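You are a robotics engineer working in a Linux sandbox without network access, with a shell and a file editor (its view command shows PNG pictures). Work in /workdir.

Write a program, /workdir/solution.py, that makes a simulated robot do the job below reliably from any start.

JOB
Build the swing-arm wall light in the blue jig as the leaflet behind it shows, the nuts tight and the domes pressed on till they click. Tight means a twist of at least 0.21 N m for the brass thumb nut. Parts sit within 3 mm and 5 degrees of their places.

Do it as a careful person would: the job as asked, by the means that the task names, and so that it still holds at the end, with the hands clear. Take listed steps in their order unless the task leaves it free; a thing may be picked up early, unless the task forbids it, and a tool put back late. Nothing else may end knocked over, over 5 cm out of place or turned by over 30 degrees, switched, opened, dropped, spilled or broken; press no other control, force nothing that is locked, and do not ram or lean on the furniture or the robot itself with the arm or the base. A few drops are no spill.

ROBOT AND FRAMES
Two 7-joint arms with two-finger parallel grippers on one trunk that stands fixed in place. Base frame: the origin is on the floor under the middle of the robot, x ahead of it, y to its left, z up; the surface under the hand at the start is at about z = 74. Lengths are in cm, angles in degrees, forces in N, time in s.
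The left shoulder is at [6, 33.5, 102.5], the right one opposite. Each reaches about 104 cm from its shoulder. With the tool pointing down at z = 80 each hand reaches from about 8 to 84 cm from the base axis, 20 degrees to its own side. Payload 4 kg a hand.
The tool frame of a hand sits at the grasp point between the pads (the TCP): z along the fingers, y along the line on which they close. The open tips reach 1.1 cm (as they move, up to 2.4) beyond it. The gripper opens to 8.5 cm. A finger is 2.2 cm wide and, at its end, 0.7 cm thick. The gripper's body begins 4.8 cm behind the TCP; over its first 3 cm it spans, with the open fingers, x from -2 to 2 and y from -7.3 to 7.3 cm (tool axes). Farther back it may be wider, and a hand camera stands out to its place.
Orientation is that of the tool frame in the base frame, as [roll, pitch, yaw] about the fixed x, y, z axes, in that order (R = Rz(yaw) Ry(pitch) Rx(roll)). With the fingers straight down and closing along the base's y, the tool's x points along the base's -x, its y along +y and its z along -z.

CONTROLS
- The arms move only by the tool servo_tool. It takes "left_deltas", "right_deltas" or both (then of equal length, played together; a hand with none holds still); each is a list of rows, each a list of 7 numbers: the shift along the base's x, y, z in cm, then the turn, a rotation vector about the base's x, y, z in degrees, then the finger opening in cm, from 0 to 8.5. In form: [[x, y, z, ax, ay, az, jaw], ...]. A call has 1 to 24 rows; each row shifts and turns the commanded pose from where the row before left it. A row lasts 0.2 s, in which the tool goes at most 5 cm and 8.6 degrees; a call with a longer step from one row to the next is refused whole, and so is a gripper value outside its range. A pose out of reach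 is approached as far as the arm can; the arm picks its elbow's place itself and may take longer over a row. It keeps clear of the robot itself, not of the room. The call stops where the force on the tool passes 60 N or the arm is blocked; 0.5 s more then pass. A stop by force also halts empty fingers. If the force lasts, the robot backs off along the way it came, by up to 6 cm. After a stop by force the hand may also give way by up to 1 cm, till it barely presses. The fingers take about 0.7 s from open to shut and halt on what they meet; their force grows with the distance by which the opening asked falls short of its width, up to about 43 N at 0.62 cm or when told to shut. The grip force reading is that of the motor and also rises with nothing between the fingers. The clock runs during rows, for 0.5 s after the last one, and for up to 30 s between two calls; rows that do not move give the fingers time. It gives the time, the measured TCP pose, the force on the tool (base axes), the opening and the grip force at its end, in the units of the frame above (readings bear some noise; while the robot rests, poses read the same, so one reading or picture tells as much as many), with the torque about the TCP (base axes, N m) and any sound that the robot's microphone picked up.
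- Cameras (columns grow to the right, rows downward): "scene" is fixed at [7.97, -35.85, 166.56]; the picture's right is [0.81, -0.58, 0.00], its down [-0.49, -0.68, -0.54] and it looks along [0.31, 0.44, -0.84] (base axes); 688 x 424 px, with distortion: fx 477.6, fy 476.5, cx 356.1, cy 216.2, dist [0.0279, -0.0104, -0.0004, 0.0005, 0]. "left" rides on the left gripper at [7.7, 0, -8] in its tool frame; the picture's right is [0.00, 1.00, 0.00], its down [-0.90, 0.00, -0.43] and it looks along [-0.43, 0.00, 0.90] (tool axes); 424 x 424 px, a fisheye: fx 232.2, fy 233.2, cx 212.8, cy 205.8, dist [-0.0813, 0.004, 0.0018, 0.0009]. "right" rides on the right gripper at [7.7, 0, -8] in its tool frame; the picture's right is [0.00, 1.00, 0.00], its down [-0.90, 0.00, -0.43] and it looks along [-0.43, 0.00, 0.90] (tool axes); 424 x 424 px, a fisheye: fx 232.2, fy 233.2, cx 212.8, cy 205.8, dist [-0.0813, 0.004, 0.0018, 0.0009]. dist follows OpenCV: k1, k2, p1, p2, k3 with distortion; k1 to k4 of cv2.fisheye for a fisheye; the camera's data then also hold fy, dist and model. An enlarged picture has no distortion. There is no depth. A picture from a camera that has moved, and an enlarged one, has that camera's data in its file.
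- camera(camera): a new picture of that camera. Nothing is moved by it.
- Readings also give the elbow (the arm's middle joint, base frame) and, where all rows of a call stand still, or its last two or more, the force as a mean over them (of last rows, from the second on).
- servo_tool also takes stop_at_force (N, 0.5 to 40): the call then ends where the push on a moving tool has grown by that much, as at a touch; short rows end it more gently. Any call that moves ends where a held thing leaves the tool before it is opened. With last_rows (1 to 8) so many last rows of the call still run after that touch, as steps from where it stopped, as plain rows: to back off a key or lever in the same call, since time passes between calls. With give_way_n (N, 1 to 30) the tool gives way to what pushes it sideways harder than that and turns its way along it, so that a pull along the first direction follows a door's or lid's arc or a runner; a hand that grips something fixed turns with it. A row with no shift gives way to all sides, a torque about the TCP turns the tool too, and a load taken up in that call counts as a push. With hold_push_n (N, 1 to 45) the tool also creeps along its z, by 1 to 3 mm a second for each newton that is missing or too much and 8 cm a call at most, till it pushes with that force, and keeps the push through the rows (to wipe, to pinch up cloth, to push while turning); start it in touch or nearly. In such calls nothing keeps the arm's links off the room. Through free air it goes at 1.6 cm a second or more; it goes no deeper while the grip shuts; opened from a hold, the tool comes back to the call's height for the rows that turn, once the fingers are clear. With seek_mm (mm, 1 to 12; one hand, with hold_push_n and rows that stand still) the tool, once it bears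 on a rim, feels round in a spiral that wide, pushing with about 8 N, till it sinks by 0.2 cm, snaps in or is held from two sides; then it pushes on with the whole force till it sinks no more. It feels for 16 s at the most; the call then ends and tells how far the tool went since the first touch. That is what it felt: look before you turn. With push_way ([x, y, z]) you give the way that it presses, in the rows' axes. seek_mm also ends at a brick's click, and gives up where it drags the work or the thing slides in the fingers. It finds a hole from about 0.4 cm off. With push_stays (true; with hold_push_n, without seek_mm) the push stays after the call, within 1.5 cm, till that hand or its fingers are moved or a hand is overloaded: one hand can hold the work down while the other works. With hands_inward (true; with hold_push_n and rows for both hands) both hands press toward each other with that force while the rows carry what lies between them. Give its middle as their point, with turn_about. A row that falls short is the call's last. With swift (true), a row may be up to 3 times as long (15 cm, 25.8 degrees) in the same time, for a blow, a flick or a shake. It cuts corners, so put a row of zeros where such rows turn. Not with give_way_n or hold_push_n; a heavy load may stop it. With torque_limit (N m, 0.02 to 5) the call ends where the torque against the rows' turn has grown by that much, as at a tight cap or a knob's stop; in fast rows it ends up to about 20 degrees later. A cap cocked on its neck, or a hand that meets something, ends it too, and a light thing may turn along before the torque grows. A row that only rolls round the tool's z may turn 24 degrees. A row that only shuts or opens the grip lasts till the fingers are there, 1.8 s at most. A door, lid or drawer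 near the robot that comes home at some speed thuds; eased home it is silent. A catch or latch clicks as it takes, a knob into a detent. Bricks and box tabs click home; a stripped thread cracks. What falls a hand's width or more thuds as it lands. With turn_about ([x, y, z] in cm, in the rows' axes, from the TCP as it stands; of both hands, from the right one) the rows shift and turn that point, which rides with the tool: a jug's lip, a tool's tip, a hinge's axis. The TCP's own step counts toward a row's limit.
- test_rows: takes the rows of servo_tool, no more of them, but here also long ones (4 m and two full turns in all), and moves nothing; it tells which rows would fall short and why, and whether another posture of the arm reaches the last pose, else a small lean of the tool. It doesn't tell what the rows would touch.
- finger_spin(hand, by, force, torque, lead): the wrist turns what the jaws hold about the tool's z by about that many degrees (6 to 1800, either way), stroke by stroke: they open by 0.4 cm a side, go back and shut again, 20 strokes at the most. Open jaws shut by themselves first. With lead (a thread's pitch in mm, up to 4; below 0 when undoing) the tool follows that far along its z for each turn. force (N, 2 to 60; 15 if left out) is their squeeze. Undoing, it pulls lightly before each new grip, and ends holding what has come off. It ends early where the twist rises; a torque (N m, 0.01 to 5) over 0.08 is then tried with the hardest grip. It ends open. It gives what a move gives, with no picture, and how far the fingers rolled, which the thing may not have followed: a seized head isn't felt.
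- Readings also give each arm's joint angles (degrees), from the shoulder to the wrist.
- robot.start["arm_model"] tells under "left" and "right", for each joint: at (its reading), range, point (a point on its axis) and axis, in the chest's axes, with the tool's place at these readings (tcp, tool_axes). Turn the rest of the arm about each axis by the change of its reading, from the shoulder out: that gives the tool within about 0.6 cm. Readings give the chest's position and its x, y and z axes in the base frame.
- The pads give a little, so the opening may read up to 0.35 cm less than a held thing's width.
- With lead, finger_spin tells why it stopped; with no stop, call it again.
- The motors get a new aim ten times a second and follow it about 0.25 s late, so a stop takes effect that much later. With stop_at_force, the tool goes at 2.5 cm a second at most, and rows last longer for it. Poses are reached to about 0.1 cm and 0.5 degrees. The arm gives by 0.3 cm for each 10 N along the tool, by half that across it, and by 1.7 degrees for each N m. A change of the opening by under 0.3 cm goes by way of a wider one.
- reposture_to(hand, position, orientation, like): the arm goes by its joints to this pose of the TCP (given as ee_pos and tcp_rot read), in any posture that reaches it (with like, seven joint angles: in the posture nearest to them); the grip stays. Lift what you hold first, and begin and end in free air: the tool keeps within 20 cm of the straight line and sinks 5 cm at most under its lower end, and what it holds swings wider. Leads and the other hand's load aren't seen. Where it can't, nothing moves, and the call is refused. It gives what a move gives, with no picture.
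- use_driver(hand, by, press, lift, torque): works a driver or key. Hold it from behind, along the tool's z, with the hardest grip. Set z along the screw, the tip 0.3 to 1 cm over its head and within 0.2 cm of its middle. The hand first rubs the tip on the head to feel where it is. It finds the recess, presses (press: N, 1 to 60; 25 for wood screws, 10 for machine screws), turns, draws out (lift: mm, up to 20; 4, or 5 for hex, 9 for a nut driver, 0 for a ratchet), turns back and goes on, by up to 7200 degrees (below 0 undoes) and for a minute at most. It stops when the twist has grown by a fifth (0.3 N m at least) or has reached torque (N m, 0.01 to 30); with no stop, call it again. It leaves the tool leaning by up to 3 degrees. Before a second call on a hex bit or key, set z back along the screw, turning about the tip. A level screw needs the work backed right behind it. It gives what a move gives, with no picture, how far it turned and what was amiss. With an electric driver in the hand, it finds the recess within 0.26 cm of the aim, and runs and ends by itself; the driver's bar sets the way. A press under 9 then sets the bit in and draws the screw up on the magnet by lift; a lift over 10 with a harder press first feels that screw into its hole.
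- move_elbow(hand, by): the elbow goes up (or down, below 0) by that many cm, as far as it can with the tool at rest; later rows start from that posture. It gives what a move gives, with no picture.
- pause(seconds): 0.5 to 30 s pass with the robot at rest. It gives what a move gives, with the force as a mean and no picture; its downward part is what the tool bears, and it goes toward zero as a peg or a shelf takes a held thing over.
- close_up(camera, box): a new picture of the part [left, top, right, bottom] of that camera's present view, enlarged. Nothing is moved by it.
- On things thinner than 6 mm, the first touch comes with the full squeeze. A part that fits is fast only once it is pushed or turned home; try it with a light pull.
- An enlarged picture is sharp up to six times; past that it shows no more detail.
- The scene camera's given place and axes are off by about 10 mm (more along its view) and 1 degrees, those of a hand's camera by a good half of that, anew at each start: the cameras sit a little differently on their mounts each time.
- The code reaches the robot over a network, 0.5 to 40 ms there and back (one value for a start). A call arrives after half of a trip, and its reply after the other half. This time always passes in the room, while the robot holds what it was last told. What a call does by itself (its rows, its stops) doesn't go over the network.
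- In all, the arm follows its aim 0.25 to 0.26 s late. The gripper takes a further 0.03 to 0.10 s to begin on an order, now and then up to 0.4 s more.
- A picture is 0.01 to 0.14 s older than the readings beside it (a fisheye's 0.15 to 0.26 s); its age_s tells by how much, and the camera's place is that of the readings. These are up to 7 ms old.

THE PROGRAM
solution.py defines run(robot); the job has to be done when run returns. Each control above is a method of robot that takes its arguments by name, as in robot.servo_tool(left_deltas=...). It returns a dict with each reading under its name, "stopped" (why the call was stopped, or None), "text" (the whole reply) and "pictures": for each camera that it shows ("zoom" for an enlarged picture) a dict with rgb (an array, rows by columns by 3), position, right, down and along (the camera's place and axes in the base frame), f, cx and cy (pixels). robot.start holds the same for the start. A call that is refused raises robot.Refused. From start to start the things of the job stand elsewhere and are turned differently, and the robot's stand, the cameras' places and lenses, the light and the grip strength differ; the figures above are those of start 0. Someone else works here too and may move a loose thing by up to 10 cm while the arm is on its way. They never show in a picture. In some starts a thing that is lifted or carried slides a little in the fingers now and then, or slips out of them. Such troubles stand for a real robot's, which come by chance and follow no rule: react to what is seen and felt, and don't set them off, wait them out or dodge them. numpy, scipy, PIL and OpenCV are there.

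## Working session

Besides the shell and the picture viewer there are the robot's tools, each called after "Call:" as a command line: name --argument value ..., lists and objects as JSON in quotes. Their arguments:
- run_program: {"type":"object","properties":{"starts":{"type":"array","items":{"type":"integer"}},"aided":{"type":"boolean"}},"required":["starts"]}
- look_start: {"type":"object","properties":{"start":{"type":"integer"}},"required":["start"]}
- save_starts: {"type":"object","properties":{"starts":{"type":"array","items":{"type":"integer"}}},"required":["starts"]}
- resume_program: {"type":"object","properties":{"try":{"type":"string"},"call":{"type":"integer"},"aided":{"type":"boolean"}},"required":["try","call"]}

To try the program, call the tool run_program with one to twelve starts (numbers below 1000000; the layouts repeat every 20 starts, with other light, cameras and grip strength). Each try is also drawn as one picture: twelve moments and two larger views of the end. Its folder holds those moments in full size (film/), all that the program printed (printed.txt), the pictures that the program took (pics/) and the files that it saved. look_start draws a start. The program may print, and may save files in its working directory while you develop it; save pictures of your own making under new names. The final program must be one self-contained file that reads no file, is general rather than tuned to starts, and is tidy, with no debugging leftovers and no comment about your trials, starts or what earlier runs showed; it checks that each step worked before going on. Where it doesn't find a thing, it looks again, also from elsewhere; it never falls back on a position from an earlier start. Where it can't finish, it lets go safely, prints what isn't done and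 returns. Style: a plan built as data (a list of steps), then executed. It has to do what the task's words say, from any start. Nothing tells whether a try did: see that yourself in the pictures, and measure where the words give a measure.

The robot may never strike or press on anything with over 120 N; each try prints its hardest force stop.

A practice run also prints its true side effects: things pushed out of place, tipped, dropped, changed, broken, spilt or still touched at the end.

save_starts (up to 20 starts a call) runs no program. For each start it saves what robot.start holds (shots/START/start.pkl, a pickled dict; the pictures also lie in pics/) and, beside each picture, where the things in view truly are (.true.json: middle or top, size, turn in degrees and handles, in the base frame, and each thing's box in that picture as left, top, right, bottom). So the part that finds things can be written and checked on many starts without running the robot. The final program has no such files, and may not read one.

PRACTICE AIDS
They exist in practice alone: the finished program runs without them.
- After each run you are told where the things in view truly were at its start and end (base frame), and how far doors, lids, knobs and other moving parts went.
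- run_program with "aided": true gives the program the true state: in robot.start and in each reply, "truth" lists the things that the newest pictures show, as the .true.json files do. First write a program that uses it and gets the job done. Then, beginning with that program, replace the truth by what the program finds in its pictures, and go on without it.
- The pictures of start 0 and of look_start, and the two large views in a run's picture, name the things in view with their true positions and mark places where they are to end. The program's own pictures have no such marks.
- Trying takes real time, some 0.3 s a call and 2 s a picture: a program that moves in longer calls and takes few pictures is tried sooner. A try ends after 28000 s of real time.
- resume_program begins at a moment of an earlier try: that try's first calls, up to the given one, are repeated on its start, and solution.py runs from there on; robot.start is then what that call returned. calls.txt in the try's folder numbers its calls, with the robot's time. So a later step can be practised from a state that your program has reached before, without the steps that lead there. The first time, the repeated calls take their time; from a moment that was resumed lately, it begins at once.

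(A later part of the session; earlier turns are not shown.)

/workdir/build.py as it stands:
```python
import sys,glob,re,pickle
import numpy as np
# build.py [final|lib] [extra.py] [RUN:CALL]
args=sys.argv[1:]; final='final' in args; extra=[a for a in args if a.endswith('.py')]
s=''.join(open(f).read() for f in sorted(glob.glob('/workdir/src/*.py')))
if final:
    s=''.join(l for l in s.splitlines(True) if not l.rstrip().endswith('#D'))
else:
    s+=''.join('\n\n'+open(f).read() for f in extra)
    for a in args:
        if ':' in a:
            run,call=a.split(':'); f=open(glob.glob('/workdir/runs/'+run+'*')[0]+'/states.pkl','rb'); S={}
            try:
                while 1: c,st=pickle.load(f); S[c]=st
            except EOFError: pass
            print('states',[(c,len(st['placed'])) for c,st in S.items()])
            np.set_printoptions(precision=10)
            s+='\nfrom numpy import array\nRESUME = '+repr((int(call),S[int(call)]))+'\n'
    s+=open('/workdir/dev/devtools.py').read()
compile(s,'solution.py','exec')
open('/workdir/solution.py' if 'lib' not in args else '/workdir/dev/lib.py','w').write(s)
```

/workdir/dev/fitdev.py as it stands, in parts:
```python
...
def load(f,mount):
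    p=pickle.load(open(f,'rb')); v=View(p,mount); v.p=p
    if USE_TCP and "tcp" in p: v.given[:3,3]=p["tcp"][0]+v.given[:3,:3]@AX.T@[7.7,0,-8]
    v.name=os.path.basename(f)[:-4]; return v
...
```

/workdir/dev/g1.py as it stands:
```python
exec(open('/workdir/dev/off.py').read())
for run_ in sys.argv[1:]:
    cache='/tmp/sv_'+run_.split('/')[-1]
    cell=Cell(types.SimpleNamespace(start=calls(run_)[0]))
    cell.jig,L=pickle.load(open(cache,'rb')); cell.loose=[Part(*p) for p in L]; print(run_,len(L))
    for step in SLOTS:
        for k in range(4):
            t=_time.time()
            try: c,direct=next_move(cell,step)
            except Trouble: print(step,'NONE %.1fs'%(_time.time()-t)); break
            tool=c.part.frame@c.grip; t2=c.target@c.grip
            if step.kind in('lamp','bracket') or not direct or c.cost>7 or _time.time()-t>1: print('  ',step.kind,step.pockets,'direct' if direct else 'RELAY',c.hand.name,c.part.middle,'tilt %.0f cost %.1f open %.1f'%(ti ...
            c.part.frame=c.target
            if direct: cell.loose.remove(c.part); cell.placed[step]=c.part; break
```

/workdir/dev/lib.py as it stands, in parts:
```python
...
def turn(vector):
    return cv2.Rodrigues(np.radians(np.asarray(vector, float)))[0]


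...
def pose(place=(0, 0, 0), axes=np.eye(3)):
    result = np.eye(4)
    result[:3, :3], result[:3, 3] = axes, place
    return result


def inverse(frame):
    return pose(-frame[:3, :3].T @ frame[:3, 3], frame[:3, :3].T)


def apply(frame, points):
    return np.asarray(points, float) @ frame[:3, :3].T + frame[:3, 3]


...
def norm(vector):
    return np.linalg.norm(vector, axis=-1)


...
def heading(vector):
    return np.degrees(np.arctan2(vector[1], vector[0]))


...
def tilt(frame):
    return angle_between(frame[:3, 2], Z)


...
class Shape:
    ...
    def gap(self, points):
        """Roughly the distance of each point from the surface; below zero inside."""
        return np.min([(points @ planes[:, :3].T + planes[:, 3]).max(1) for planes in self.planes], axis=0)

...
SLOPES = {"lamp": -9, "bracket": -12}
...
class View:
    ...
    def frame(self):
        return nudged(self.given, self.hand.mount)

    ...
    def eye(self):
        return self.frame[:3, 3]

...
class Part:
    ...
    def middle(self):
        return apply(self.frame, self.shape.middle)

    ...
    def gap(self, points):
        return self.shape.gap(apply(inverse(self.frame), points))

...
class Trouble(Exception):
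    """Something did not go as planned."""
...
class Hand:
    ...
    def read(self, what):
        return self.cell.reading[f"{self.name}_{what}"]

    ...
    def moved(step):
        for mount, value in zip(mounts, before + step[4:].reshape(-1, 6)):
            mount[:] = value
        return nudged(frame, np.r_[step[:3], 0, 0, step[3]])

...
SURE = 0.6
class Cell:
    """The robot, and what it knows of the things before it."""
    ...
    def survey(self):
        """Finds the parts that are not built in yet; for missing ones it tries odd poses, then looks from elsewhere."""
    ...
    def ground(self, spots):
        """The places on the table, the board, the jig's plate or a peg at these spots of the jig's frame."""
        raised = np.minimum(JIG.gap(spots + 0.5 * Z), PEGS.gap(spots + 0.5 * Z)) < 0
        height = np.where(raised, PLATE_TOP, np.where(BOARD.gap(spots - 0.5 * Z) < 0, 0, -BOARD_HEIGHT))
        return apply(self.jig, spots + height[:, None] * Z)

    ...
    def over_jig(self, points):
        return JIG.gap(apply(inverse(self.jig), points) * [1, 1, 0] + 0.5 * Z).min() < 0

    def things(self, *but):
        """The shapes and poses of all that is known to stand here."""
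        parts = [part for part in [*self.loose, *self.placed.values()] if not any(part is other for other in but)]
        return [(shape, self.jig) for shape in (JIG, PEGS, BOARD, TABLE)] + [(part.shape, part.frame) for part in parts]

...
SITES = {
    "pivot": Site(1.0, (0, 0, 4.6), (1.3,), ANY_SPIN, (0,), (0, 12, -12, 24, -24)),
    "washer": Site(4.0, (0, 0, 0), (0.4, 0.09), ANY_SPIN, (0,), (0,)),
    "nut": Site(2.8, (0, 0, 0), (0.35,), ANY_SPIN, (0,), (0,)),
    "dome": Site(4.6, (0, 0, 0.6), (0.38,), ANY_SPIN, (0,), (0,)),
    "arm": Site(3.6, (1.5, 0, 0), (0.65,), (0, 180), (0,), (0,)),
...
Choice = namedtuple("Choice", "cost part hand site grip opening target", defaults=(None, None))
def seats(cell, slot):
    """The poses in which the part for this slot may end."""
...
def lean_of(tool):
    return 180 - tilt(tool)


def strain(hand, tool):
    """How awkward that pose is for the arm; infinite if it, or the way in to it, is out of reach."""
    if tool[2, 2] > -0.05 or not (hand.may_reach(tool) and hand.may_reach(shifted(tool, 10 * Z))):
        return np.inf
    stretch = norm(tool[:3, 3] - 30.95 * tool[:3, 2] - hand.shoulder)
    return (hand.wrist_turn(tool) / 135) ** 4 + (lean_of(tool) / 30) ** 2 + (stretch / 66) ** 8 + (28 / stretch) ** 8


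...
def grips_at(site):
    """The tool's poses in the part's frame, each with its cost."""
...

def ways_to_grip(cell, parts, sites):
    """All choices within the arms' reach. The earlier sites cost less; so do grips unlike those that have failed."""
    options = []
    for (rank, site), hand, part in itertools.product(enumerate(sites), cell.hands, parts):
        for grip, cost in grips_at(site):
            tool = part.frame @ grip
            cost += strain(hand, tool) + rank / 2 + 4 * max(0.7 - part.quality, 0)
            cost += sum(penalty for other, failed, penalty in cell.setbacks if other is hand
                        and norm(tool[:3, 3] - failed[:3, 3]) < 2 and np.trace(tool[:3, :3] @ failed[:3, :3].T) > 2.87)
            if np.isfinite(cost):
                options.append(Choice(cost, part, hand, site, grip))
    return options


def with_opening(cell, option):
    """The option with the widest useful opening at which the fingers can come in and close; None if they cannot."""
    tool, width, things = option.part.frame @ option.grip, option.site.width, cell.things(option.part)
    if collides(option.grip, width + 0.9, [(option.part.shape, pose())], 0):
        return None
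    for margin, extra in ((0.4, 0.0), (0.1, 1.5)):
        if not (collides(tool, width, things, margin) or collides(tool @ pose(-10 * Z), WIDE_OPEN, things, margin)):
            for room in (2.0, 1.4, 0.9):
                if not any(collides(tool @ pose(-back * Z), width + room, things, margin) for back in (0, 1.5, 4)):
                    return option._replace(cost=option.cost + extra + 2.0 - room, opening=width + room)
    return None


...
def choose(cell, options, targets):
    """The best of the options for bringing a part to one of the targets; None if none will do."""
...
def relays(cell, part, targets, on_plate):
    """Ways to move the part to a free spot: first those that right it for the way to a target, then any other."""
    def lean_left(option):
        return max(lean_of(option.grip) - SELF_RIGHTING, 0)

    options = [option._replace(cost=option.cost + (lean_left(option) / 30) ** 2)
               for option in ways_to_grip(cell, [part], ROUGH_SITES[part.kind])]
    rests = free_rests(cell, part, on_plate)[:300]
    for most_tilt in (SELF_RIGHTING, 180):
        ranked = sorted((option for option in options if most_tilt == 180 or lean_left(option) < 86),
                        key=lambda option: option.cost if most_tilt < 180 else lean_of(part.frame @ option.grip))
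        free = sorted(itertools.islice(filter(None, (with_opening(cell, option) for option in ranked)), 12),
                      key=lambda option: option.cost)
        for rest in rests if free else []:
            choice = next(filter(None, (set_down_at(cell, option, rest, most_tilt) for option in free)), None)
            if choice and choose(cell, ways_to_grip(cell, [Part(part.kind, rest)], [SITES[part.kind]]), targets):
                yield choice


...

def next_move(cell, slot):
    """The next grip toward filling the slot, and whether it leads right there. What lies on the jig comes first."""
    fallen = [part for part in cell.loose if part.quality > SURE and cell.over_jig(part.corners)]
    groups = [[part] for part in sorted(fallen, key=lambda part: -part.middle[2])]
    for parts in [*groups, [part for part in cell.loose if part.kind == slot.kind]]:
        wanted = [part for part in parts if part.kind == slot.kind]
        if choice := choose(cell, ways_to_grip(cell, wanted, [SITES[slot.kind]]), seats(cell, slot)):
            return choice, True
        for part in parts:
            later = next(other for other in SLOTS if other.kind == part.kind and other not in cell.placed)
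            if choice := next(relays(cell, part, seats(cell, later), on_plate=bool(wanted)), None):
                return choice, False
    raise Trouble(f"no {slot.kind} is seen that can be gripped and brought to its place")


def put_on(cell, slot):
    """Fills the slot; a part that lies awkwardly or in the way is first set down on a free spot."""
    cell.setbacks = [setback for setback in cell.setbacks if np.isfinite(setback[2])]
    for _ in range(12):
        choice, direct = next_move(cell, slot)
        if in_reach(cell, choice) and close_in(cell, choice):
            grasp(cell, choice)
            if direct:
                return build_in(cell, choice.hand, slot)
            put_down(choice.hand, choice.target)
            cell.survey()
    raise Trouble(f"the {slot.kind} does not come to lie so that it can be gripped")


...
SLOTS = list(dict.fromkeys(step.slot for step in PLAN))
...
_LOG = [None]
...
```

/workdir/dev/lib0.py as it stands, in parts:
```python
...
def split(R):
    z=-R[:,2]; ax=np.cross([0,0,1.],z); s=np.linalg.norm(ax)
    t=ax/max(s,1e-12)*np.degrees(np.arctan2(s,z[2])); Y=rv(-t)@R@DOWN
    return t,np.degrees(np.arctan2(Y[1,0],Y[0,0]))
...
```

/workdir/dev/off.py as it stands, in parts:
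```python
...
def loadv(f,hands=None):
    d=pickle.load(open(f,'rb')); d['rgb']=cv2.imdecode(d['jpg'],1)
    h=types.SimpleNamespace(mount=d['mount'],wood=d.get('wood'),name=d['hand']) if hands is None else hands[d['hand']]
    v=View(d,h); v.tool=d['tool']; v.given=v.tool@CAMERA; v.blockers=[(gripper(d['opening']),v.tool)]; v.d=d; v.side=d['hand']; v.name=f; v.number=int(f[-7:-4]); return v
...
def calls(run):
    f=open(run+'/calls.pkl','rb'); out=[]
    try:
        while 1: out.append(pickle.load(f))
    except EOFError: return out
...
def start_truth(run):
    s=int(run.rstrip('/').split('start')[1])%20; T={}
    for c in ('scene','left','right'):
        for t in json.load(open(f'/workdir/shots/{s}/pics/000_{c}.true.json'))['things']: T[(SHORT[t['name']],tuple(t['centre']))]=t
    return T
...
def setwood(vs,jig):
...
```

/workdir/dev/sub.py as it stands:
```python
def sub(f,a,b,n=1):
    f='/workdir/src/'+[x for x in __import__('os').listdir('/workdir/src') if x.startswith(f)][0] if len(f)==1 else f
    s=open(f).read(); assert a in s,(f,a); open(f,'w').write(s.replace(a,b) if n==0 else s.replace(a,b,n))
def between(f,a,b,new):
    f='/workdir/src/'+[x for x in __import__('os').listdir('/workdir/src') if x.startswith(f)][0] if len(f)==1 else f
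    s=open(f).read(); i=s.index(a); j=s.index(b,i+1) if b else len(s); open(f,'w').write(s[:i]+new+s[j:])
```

```bash
cd /workdir && cat > dev/r3.py <<'EOF'
exec(open('/workdir/dev/off.py').read())
for run_ in sys.argv[1:]:
    cell=Cell(types.SimpleNamespace(start=calls(run_)[0]))
    vs=[loadv(f) for f in sorted(glob.glob(run_+'/v/*.pkl'))[10:18]]
    if len(vs)<8: print(run_,'no survey'); continue
    cell.jig=vs[0].d['jig']; setwood(vs,cell.jig); t=_time.time()
    it=iter([vs,[]]); cell.look_over=lambda *a: next(it)
    _LOG[0]=open('/dev/null','w')
    cell.survey()
    T=start_truth(run_); out=[]
    for p in cell.loose:
        e=min((p.middle-np.array(c) for k,c in T if k==p.kind),key=norm)
        if norm(e)>0.35 or p.quality<0.65: out.append('%s %s q%.2f'%(p.kind,e.round(1),p.quality))
    print(run_,len(cell.loose),'%.0fs'%(_time.time()-t),out,flush=True)
    pickle.dump((cell.jig,[(p.kind,p.frame,p.quality) for p in cell.loose]),open('/tmp/sv_'+run_.split('/')[-1],'wb'))
EOF
export OMP_NUM_THREADS=1 OPENBLAS_NUM_THREADS=1
(python3 dev/r3.py runs/017_start{20,21,4,5} > /tmp/o1 2>&1 &  python3 dev/r3.py runs/017_start{6,8,9,16} > /tmp/o2 2>&1; wait); cat /tmp/o1 /tmp/o2; time python3 dev/g1.py runs/017_start{20,21,4,5,6,16}
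```

```text
runs/017_start20 16 39s ['dome [-0.   0.1  0.1] q0.59']
runs/017_start21 16 22s []
runs/017_start4 16 26s []
runs/017_start5 16 26s []
runs/017_start6 16 23s []
runs/017_start8 no survey
runs/017_start9 16 25s ['dome [-0.  -0.   0.1] q0.64']
runs/017_start16 16 21s []
runs/017_start20 16
   lamp ('right',) RELAY right [ 47.47 -28.53  77.06] tilt 28 cost 1.4 open 4.8 wrist 48 lean 4 -> -100 20 2.3s
   lamp ('right',) direct right [55.47  3.52 78.36] tilt 9 cost 3.3 open 4.8 wrist 83 lean 9 -> -28 10 0.1s
   bracket ('left',) direct left [57.59 49.45 76.42] tilt 18 cost 6.1 open 3.2 wrist -137 lean 18 -> 8 0 0.2s
runs/017_start21 16
   lamp ('right',) direct right [ 43.73 -33.95  76.65] tilt 6 cost 7.2 open 4.8 wrist -135 lean 8 -> -27 8 0.3s
   bracket ('left',) direct left [46.83 42.93 76.76] tilt 17 cost 4.3 open 3.2 wrist -73 lean 17 -> 17 0 0.0s
runs/017_start4 16
   pivot ('middle',) direct right [21.72 25.64 77.71] tilt 24 cost 7.7 open 3.0 wrist 76 lean 15 -> 53 12 0.0s
   lamp ('right',) direct right [ 43.32 -39.77  76.71] tilt 11 cost 4.2 open 4.8 wrist 67 lean 11 -> -22 0 0.0s
   bracket ('left',) direct left [39.23 37.97 76.55] tilt 16 cost 7.3 open 3.2 wrist -87 lean 26 -> 23 13 0.6s
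runs/017_start5 16
   pivot ('middle',) direct right [31.45 34.97 77.64] tilt 21 cost 8.9 open 3.0 wrist 37 lean 21 -> 6 12 0.1s
   lamp ('right',) direct right [ 56.73 -29.97  76.89] tilt 26 cost 5.0 open 4.8 wrist -71 lean 6 -> -27 20 0.1s
   bracket ('left',) direct left [48.35 47.2  77.35] tilt 30 cost 5.3 open 3.2 wrist -21 lean 30 -> 8 8 0.2s
runs/017_start6 16
   lamp ('right',) direct right [ 49.23 -45.41  76.93] tilt 26 cost 4.7 open 4.8 wrist -83 lean 16 -> -12 10 0.1s
   bracket ('left',) direct left [44.88 32.31 77.2 ] tilt 11 cost 6.5 open 3.2 wrist 9 lean 22 -> -154 13 0.2s
runs/017_start16 16
   pivot ('middle',) direct right [36.39 34.18 77.67] tilt 22 cost 9.6 open 3.0 wrist 9 lean 28 -> 24 12 0.2s
   lamp ('right',) direct right [ 66.96 -29.35  76.7 ] tilt 14 cost 5.3 open 4.8 wrist 63 lean 11 -> -25 10 0.1s
   bracket ('left',) direct left [63.22 47.41 76.69] tilt 15 cost 5.5 open 3.2 wrist -122 lean 15 -> 7 0 0.1s
real	0m16.287s
user	0m16.126s
sys	0m0.080s
```

```bash
cd /workdir && cat > dev/g2.py <<'EOF'
exec(open('/workdir/dev/off.py').read())
rng=np.random.default_rng(int(sys.argv[2]))
run_=sys.argv[1]
CASES=[('pivot',lambda:turn(105*Y)@turn(rng.choice([0,90])*Z)),('washer',lambda:np.eye(3)),('nut',lambda:turn(90*Y)),('dome',lambda:turn(180*Y)),
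 ('bracket',lambda:turn(-4*Y)@turn(90*X)),('bracket',lambda:turn(90*Y)),('lamp',lambda:turn(-4*Y)@turn(90*X)),('lamp',lambda:turn(90*Y)),('arm',lambda:np.eye(3))]
for kind,ax in CASES:
  if sys.argv[3:] and kind not in sys.argv[3:]: continue
  for rep in range(4):
    cell=Cell(types.SimpleNamespace(start=calls(run_)[0]))
    cell.jig,L=pickle.load(open('/tmp/sv_'+run_.split('/')[-1],'rb')); cell.loose=[Part(*p) for p in L]
    slots=[s for s in SLOTS if s.kind==kind]; slot=slots[-1]
    for s in SLOTS[:SLOTS.index(slot)]:
        p=next(p for p in cell.loose if p.kind==s.kind); cell.loose.remove(p); p.frame=seats(cell,s)[0]; cell.placed[s]=p
    p=next(p for p in cell.loose if p.kind==kind)
    for _ in range(500):
        R=turn(rng.uniform(0,360)*Z)@ax(); spot=np.array([[rng.uniform(-24,10),rng.uniform(-42,42),0]])
        c=(p.shape.points-p.shape.middle)@R.T; g=cell.ground(spot+c*[1,1,0])
        if np.ptp(g[:,2])>0.01: continue
        p.frame=pose(cell.ground(spot)[0]-c[:,2].min()*Z,R)@pose(-p.shape.middle)
        if min(s.gap(apply(inverse(f),apply(p.frame,p.shape.points)+0.1*Z)).min() for s,f in cell.things(p))>0: break
    out='%s %s tilt %.0f:'%(kind,spot[0,:2].round(0),tilt(p.frame)); t=_time.time()
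    for k in range(4):
        try: c,direct=next_move(cell,slot)
        except Trouble: out+=' NONE'; break
        tool=c.part.frame@c.grip; t2=c.target@c.grip
        out+=' [%s %s w%.1f lean %.0f>%.0f tilt %.0f]'%('direct' if direct else 'relay',c.hand.name[0],c.site.width,lean_of(tool),lean_of(t2),tilt(c.target))
        if direct: break
        f=c.target
        if tilt(f)<50+abs(SLOPES.get(kind,0)):
            R=turn(heading(f[:3,0])*Z)@turn(SLOPES.get(kind,0)*Y); m=apply(f,p.shape.middle); cc=(p.shape.corners-p.shape.middle)@R.T
            f=pose(cell.ground(apply(inverse(cell.jig),[m])*[1,1,0])[0]-cc[:,2].min()*Z,R)@pose(-p.shape.middle)
        p.frame=f
    print(out,'%.0fs'%(_time.time()-t),flush=True)
EOF
export OMP_NUM_THREADS=1 OPENBLAS_NUM_THREADS=1
(timeout 550 python3 dev/g2.py runs/017_start21 1 > /tmp/o1 2>&1 &  timeout 550 python3 dev/g2.py runs/017_start16 2 > /tmp/o2 2>&1; wait); cat /tmp/o1 /tmp/o2
```

```text
pivot [-19.  38.] tilt 105: [relay l w1.0 lean 14>63 tilt 42] [direct l w1.0 lean 12>12 tilt 0] 3s
pivot [-13.  24.] tilt 105: NONE 4s
pivot [2. 9.] tilt 105: [relay l w1.0 lean 15>48 tilt 42] [direct l w1.0 lean 0>0 tilt 0] 21s
pivot [-2. 30.] tilt 105: NONE 4s
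washer [-15.  29.] tilt 0: [direct l w4.0 lean 0>0 tilt 0] 0s
washer [ 4. 15.] tilt 0: [direct l w4.0 lean 0>0 tilt 0] 0s
washer [-17.  25.] tilt 0: [direct r w4.0 lean 0>0 tilt 0] 0s
washer [-2. 26.] tilt 0: [direct l w4.0 lean 0>0 tilt 0] 0s
nut [-19.  -1.] tilt 90: [relay l w2.8 lean 30>20 tilt 40] [direct l w2.8 lean 0>0 tilt 0] 5s
nut [-1. 35.] tilt 90: [relay l w1.3 lean 30>48 tilt 42] [direct l w2.8 lean 0>0 tilt 0] 5s
nut [ 6. 13.] tilt 90: [relay l w2.8 lean 15>33 tilt 42] [direct l w2.8 lean 0>0 tilt 0] 5s
nut [  2. -24.] tilt 90: [relay r w2.8 lean 15>33 tilt 42] [direct r w2.8 lean 0>0 tilt 0] 5s
dome [-11. -15.] tilt 180: [relay r w4.6 lean 70>68 tilt 42] [direct l w4.6 lean 0>0 tilt 0] 6s
dome [-18.  -9.] tilt 180: [relay r w4.6 lean 70>68 tilt 42] [direct l w4.6 lean 0>0 tilt 0] 11s
dome [-15.  -7.] tilt 180: [relay r w4.6 lean 60>78 tilt 42] [direct l w4.6 lean 0>0 tilt 0] 8s
dome [ -2. -10.] tilt 180: [relay l w4.6 lean 80>58 tilt 42] [direct l w4.6 lean 0>0 tilt 0] 5s
bracket [-2. -6.] tilt 90: [direct l w1.2 lean 58>32 tilt 0] 0s
bracket [-1. -4.] tilt 90: [relay l w1.2 lean 18>30 tilt 43] [direct l w1.2 lean 12>0 tilt 0] 15s
bracket [-13.   6.] tilt 90: [relay l w1.2 lean 30>20 tilt 41] [direct l w1.2 lean 12>0 tilt 0] 3s
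bracket [-17. -31.] tilt 90: [relay l w1.2 lean 30>20 tilt 41] [direct l w1.2 lean 12>0 tilt 0] 3s
bracket [ -2. -10.] tilt 90: [direct r w1.2 lean 82>8 tilt 0] 0s
bracket [-15.  29.] tilt 90: [relay l w4.6 lean 15>45 tilt 30] [direct l w1.2 lean 16>10 tilt 0] 4s
bracket [ 3. 11.] tilt 90: [direct r w1.2 lean 82>13 tilt 0] 0s
bracket [3. 9.] tilt 90: [relay l w4.6 lean 41>29 tilt 32] [direct l w1.2 lean 12>0 tilt 0] 2s
lamp [ -3. -32.] tilt 90: [relay r w2.8 lean 7>42 tilt 43] [direct r w2.8 lean 9>0 tilt 0] 2s
lamp [-8. 28.] tilt 90: [direct r w2.8 lean 58>32 tilt 0] 0s
lamp [-14.  27.] tilt 90: [relay l w2.8 lean 30>20 tilt 40] [direct l w2.8 lean 9>0 tilt 0] 2s
lamp [  7. -42.] tilt 90: [relay r w2.8 lean 17>39 tilt 46] [direct r w2.8 lean 9>0 tilt 0] 2s
lamp [ 0. -9.] tilt 90: [relay l w4.6 lean 30>27 tilt 33] [direct r w2.8 lean 9>0 tilt 0] 5s
lamp [ 1. 26.] tilt 90: [relay l w4.6 lean 30>27 tilt 33] [direct l w2.8 lean 9>0 tilt 0] 2s
lamp [-3. 25.] tilt 90: [direct l w2.8 lean 82>13 tilt 0] 0s
lamp [-14.  24.] tilt 90: [relay l w4.6 lean 41>26 tilt 34] [direct l w2.8 lean 9>0 tilt 0] 2s
arm [-8. 31.] tilt 0: [relay l w3.6 lean 0>0 tilt 0] [direct l w3.6 lean 0>0 tilt 0] 1s
arm [-6. 30.] tilt 0: [direct l w3.6 lean 0>0 tilt 0] 0s
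arm [-16.  25.] tilt 0: [direct r w3.6 lean 0>0 tilt 0] 0s
arm [-14.  20.] tilt 0: [direct r w3.6 lean 0>0 tilt 0] 0s
pivot [-2.  5.] tilt 105: [relay l w1.0 lean 15>48 tilt 42] [direct l w1.0 lean 0>0 tilt 0] 4s
pivot [-17.  32.] tilt 105: [relay l w1.0 lean 15>48 tilt 42] [direct l w1.0 lean 0>0 tilt 0] 4s
pivot [-17. -34.] tilt 105: [relay r w1.0 lean 15>48 tilt 42] [direct l w1.0 lean 12>12 tilt 0] 4s
pivot [2. 6.] tilt 105: [relay l w1.0 lean 30>33 tilt 42] [direct l w1.0 lean 0>0 tilt 0] 5s
washer [-1.  5.] tilt 0: NONE 22s
washer [-14.  36.] tilt 0: [direct l w4.0 lean 0>0 tilt 0] 0s
washer [  4. -33.] tilt 0: [relay r w4.0 lean 0>0 tilt 0] [direct l w4.0 lean 0>0 tilt 0] 8s
washer [ 7. 31.] tilt 0: [direct l w4.0 lean 0>0 tilt 0] 0s
nut [-21. -21.] tilt 90: [relay l w2.8 lean 30>20 tilt 40] [direct l w2.8 lean 0>0 tilt 0] 5s
nut [-17. -20.] tilt 90: [relay r w2.8 lean 30>20 tilt 40] [direct l w2.8 lean 0>0 tilt 0] 5s
nut [  4. -32.] tilt 90: NONE 16s
nut [-12.  17.] tilt 90: [relay l w2.8 lean 30>20 tilt 40] [direct l w2.8 lean 0>0 tilt 0] 5s
dome [-0. 33.] tilt 180: [relay l w4.6 lean 70>68 tilt 42] [direct l w4.6 lean 0>0 tilt 0] 12s
dome [-19.  -9.] tilt 180: [relay l w4.6 lean 80>58 tilt 42] [direct l w4.6 lean 0>0 tilt 0] 14s
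dome [ 1. 32.] tilt 180: [relay l w4.6 lean 70>68 tilt 42] [direct l w4.6 lean 0>0 tilt 0] 12s
dome [-17. -36.] tilt 180: [relay l w4.6 lean 80>58 tilt 42] [direct l w4.6 lean 0>0 tilt 0] 5s
bracket [ 1. 34.] tilt 90: [direct l w1.2 lean 58>33 tilt 0] 0s
bracket [-14.  -1.] tilt 90: [relay r w1.2 lean 30>20 tilt 41] [direct l w1.2 lean 12>0 tilt 0] 2s
bracket [-16.   8.] tilt 90: [direct l w1.2 lean 58>32 tilt 0] 0s
bracket [-16. -37.] tilt 90: [direct l w1.2 lean 58>32 tilt 0] 0s
bracket [-2. 36.] tilt 90: [direct l w1.2 lean 82>8 tilt 0] 0s
bracket [-12.  13.] tilt 90: [direct r w1.2 lean 82>33 tilt 0] 0s
bracket [  4. -13.] tilt 90: [relay r w4.6 lean 30>30 tilt 30] [direct l w1.2 lean 12>0 tilt 0] 2s
bracket [-13.  19.] tilt 90: [relay l w4.6 lean 41>29 tilt 32] [direct l w1.2 lean 12>0 tilt 0] 2s
lamp [-12.  33.] tilt 90: [direct r w2.8 lean 58>32 tilt 0] 0s
lamp [  4. -11.] tilt 90: [relay r w2.8 lean 7>54 tilt 43] [direct r w2.8 lean 9>0 tilt 0] 3s
lamp [-2. 24.] tilt 90: [relay l w2.8 lean 7>42 tilt 43] [direct l w2.8 lean 13>10 tilt 0] 2s
lamp [-5. -6.] tilt 90: [relay r w2.8 lean 18>30 tilt 42] [direct r w2.8 lean 9>0 tilt 0] 3s
lamp [-19.  27.] tilt 90: [direct l w2.8 lean 82>13 tilt 0] 0s
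lamp [-11.  29.] tilt 90: [direct r w2.8 lean 82>33 tilt 0] 0s
lamp [ 3. 26.] tilt 90: [direct l w2.8 lean 82>21 tilt 0] 0s
lamp [ -0. -34.] tilt 90: [relay r w4.6 lean 15>42 tilt 33] [direct r w2.8 lean 13>10 tilt 0] 2s
arm [-10. -30.] tilt 0: [direct r w3.6 lean 0>0 tilt 0] 0s
arm [ -9. -26.] tilt 0: [direct r w3.6 lean 0>0 tilt 0] 0s
arm [-3. 25.] tilt 0: [relay l w3.6 lean 0>0 tilt 0] [direct l w3.6 lean 0>0 tilt 0] 1s
arm [-11. -31.] tilt 0: [relay r w3.6 lean 0>0 tilt 0] [direct l w3.6 lean 0>0 tilt 0] 2s
```

```bash
cd /workdir && cat > /tmp/e2.py <<'EOF'
exec(open('/workdir/dev/sub.py').read())
between('f','def ways_to_grip(','def with_opening(','''def ways_to_grip(cell, parts, sites, most_lean=45):
    """All choices within the arms' reach. The earlier sites cost less; so do grips unlike those that have failed."""
    options = []
    for (rank, site), hand, part in itertools.product(enumerate(sites), cell.hands, parts):
        for grip, cost in grips_at(site):
            tool = part.frame @ grip
            cost += strain(hand, tool) + rank / 2 + 4 * max(0.7 - part.quality, 0)
            cost += sum(penalty for other, failed, penalty in cell.setbacks if other is hand
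                        and norm(tool[:3, 3] - failed[:3, 3]) < 2 and np.trace(tool[:3, :3] @ failed[:3, :3].T) > 2.87)
            if np.isfinite(cost) and lean_of(tool) < most_lean:
                options.append(Choice(cost, part, hand, site, grip))
    return options


''')
sub('f','ROUGH_SITES[part.kind])]','ROUGH_SITES[part.kind], most_lean=85)]')
between('g','def next_move(','def put_on(','''def next_move(cell, slot):
    """The next grip toward filling the slot, and whether it leads right there.

    What lies on the jig comes first; where the fingers have no room at a part, its neighbours are moved."""
    spares = [part for part in cell.loose if part.kind == slot.kind]
    fallen = sorted((part for part in cell.loose if part.quality > SURE and cell.over_jig(part.corners)),
                    key=lambda part: -part.middle[2])
    near = [part for part in cell.loose
            if part not in spares and any(part.gap(spare.corners).min() < 2.5 for spare in spares)]
    for parts in [*([part] for part in fallen), spares, near]:
        wanted = [part for part in parts if part in spares]
        if choice := choose(cell, ways_to_grip(cell, wanted, [SITES[slot.kind]]), seats(cell, slot)):
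            return choice, True
        for part in parts:
            later = next(other for other in SLOTS if other.kind == part.kind and other not in cell.placed)
            if choice := next(relays(cell, part, seats(cell, later), on_plate=bool(wanted)), None):
                return choice, False
    raise Trouble(f"no {slot.kind} is seen that can be gripped and brought to its place")


''')
EOF
python3 /tmp/e2.py; python3 build.py lib; export OMP_NUM_THREADS=1 OPENBLAS_NUM_THREADS=1
(timeout 550 python3 dev/g2.py runs/017_start21 1 pivot bracket > /tmp/o1 2>&1 &  timeout 550 python3 dev/g1.py runs/017_start{20,21,4,5,6,16,9} runs/015_start{0,1,2,3} > /tmp/o2 2>&1; wait); cat /tmp/o1; grep -E "RELAY|NONE" /tmp/o2; python3 build.py
```

```text
pivot [-19.  38.] tilt 105: [relay l w1.0 lean 14>63 tilt 42] [direct l w1.0 lean 12>12 tilt 0] 3s
pivot [-13.  24.] tilt 105: NONE 5s
pivot [2. 9.] tilt 105: [relay l w1.0 lean 15>48 tilt 42] [direct l w1.0 lean 0>0 tilt 0] 21s
pivot [-2. 30.] tilt 105: [relay l w3.6 lean 0>0 tilt 0] [direct l w1.0 lean 0>0 tilt 0] 4s
bracket [-15.  29.] tilt 90: [relay l w1.2 lean 38>25 tilt 38] [direct l w1.2 lean 16>10 tilt 0] 3s
bracket [-1. 35.] tilt 90: [relay l w1.2 lean 30>20 tilt 41] [direct l w1.2 lean 12>0 tilt 0] 4s
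bracket [-15.  -7.] tilt 90: [relay l w1.2 lean 18>30 tilt 43] [direct l w1.2 lean 12>0 tilt 0] 2s
bracket [ -2. -10.] tilt 90: [relay r w1.2 lean 30>20 tilt 41] [direct l w1.2 lean 12>0 tilt 0] 16s
bracket [-2. -6.] tilt 90: [relay r w4.6 lean 30>30 tilt 30] [direct l w1.2 lean 12>0 tilt 0] 16s
bracket [-3. 26.] tilt 90: [relay l w4.6 lean 30>30 tilt 30] [direct l w1.2 lean 12>0 tilt 0] 4s
bracket [-15.  22.] tilt 90: [relay l w4.6 lean 30>30 tilt 30] [direct l w1.2 lean 16>10 tilt 0] 2s
bracket [-13.   6.] tilt 90: [relay l w4.6 lean 41>29 tilt 32] [direct l w1.2 lean 12>0 tilt 0] 2s
   lamp ('right',) RELAY right [ 47.47 -28.53  77.06] tilt 28 cost 1.4 open 4.8 wrist 48 lean 4 -> -100 20 2.4s
   lamp ('right',) RELAY right [ 47.48 -28.52  77.03] tilt 26 cost 1.3 open 4.8 wrist 48 lean 2 -> -100 20 2.1s
```

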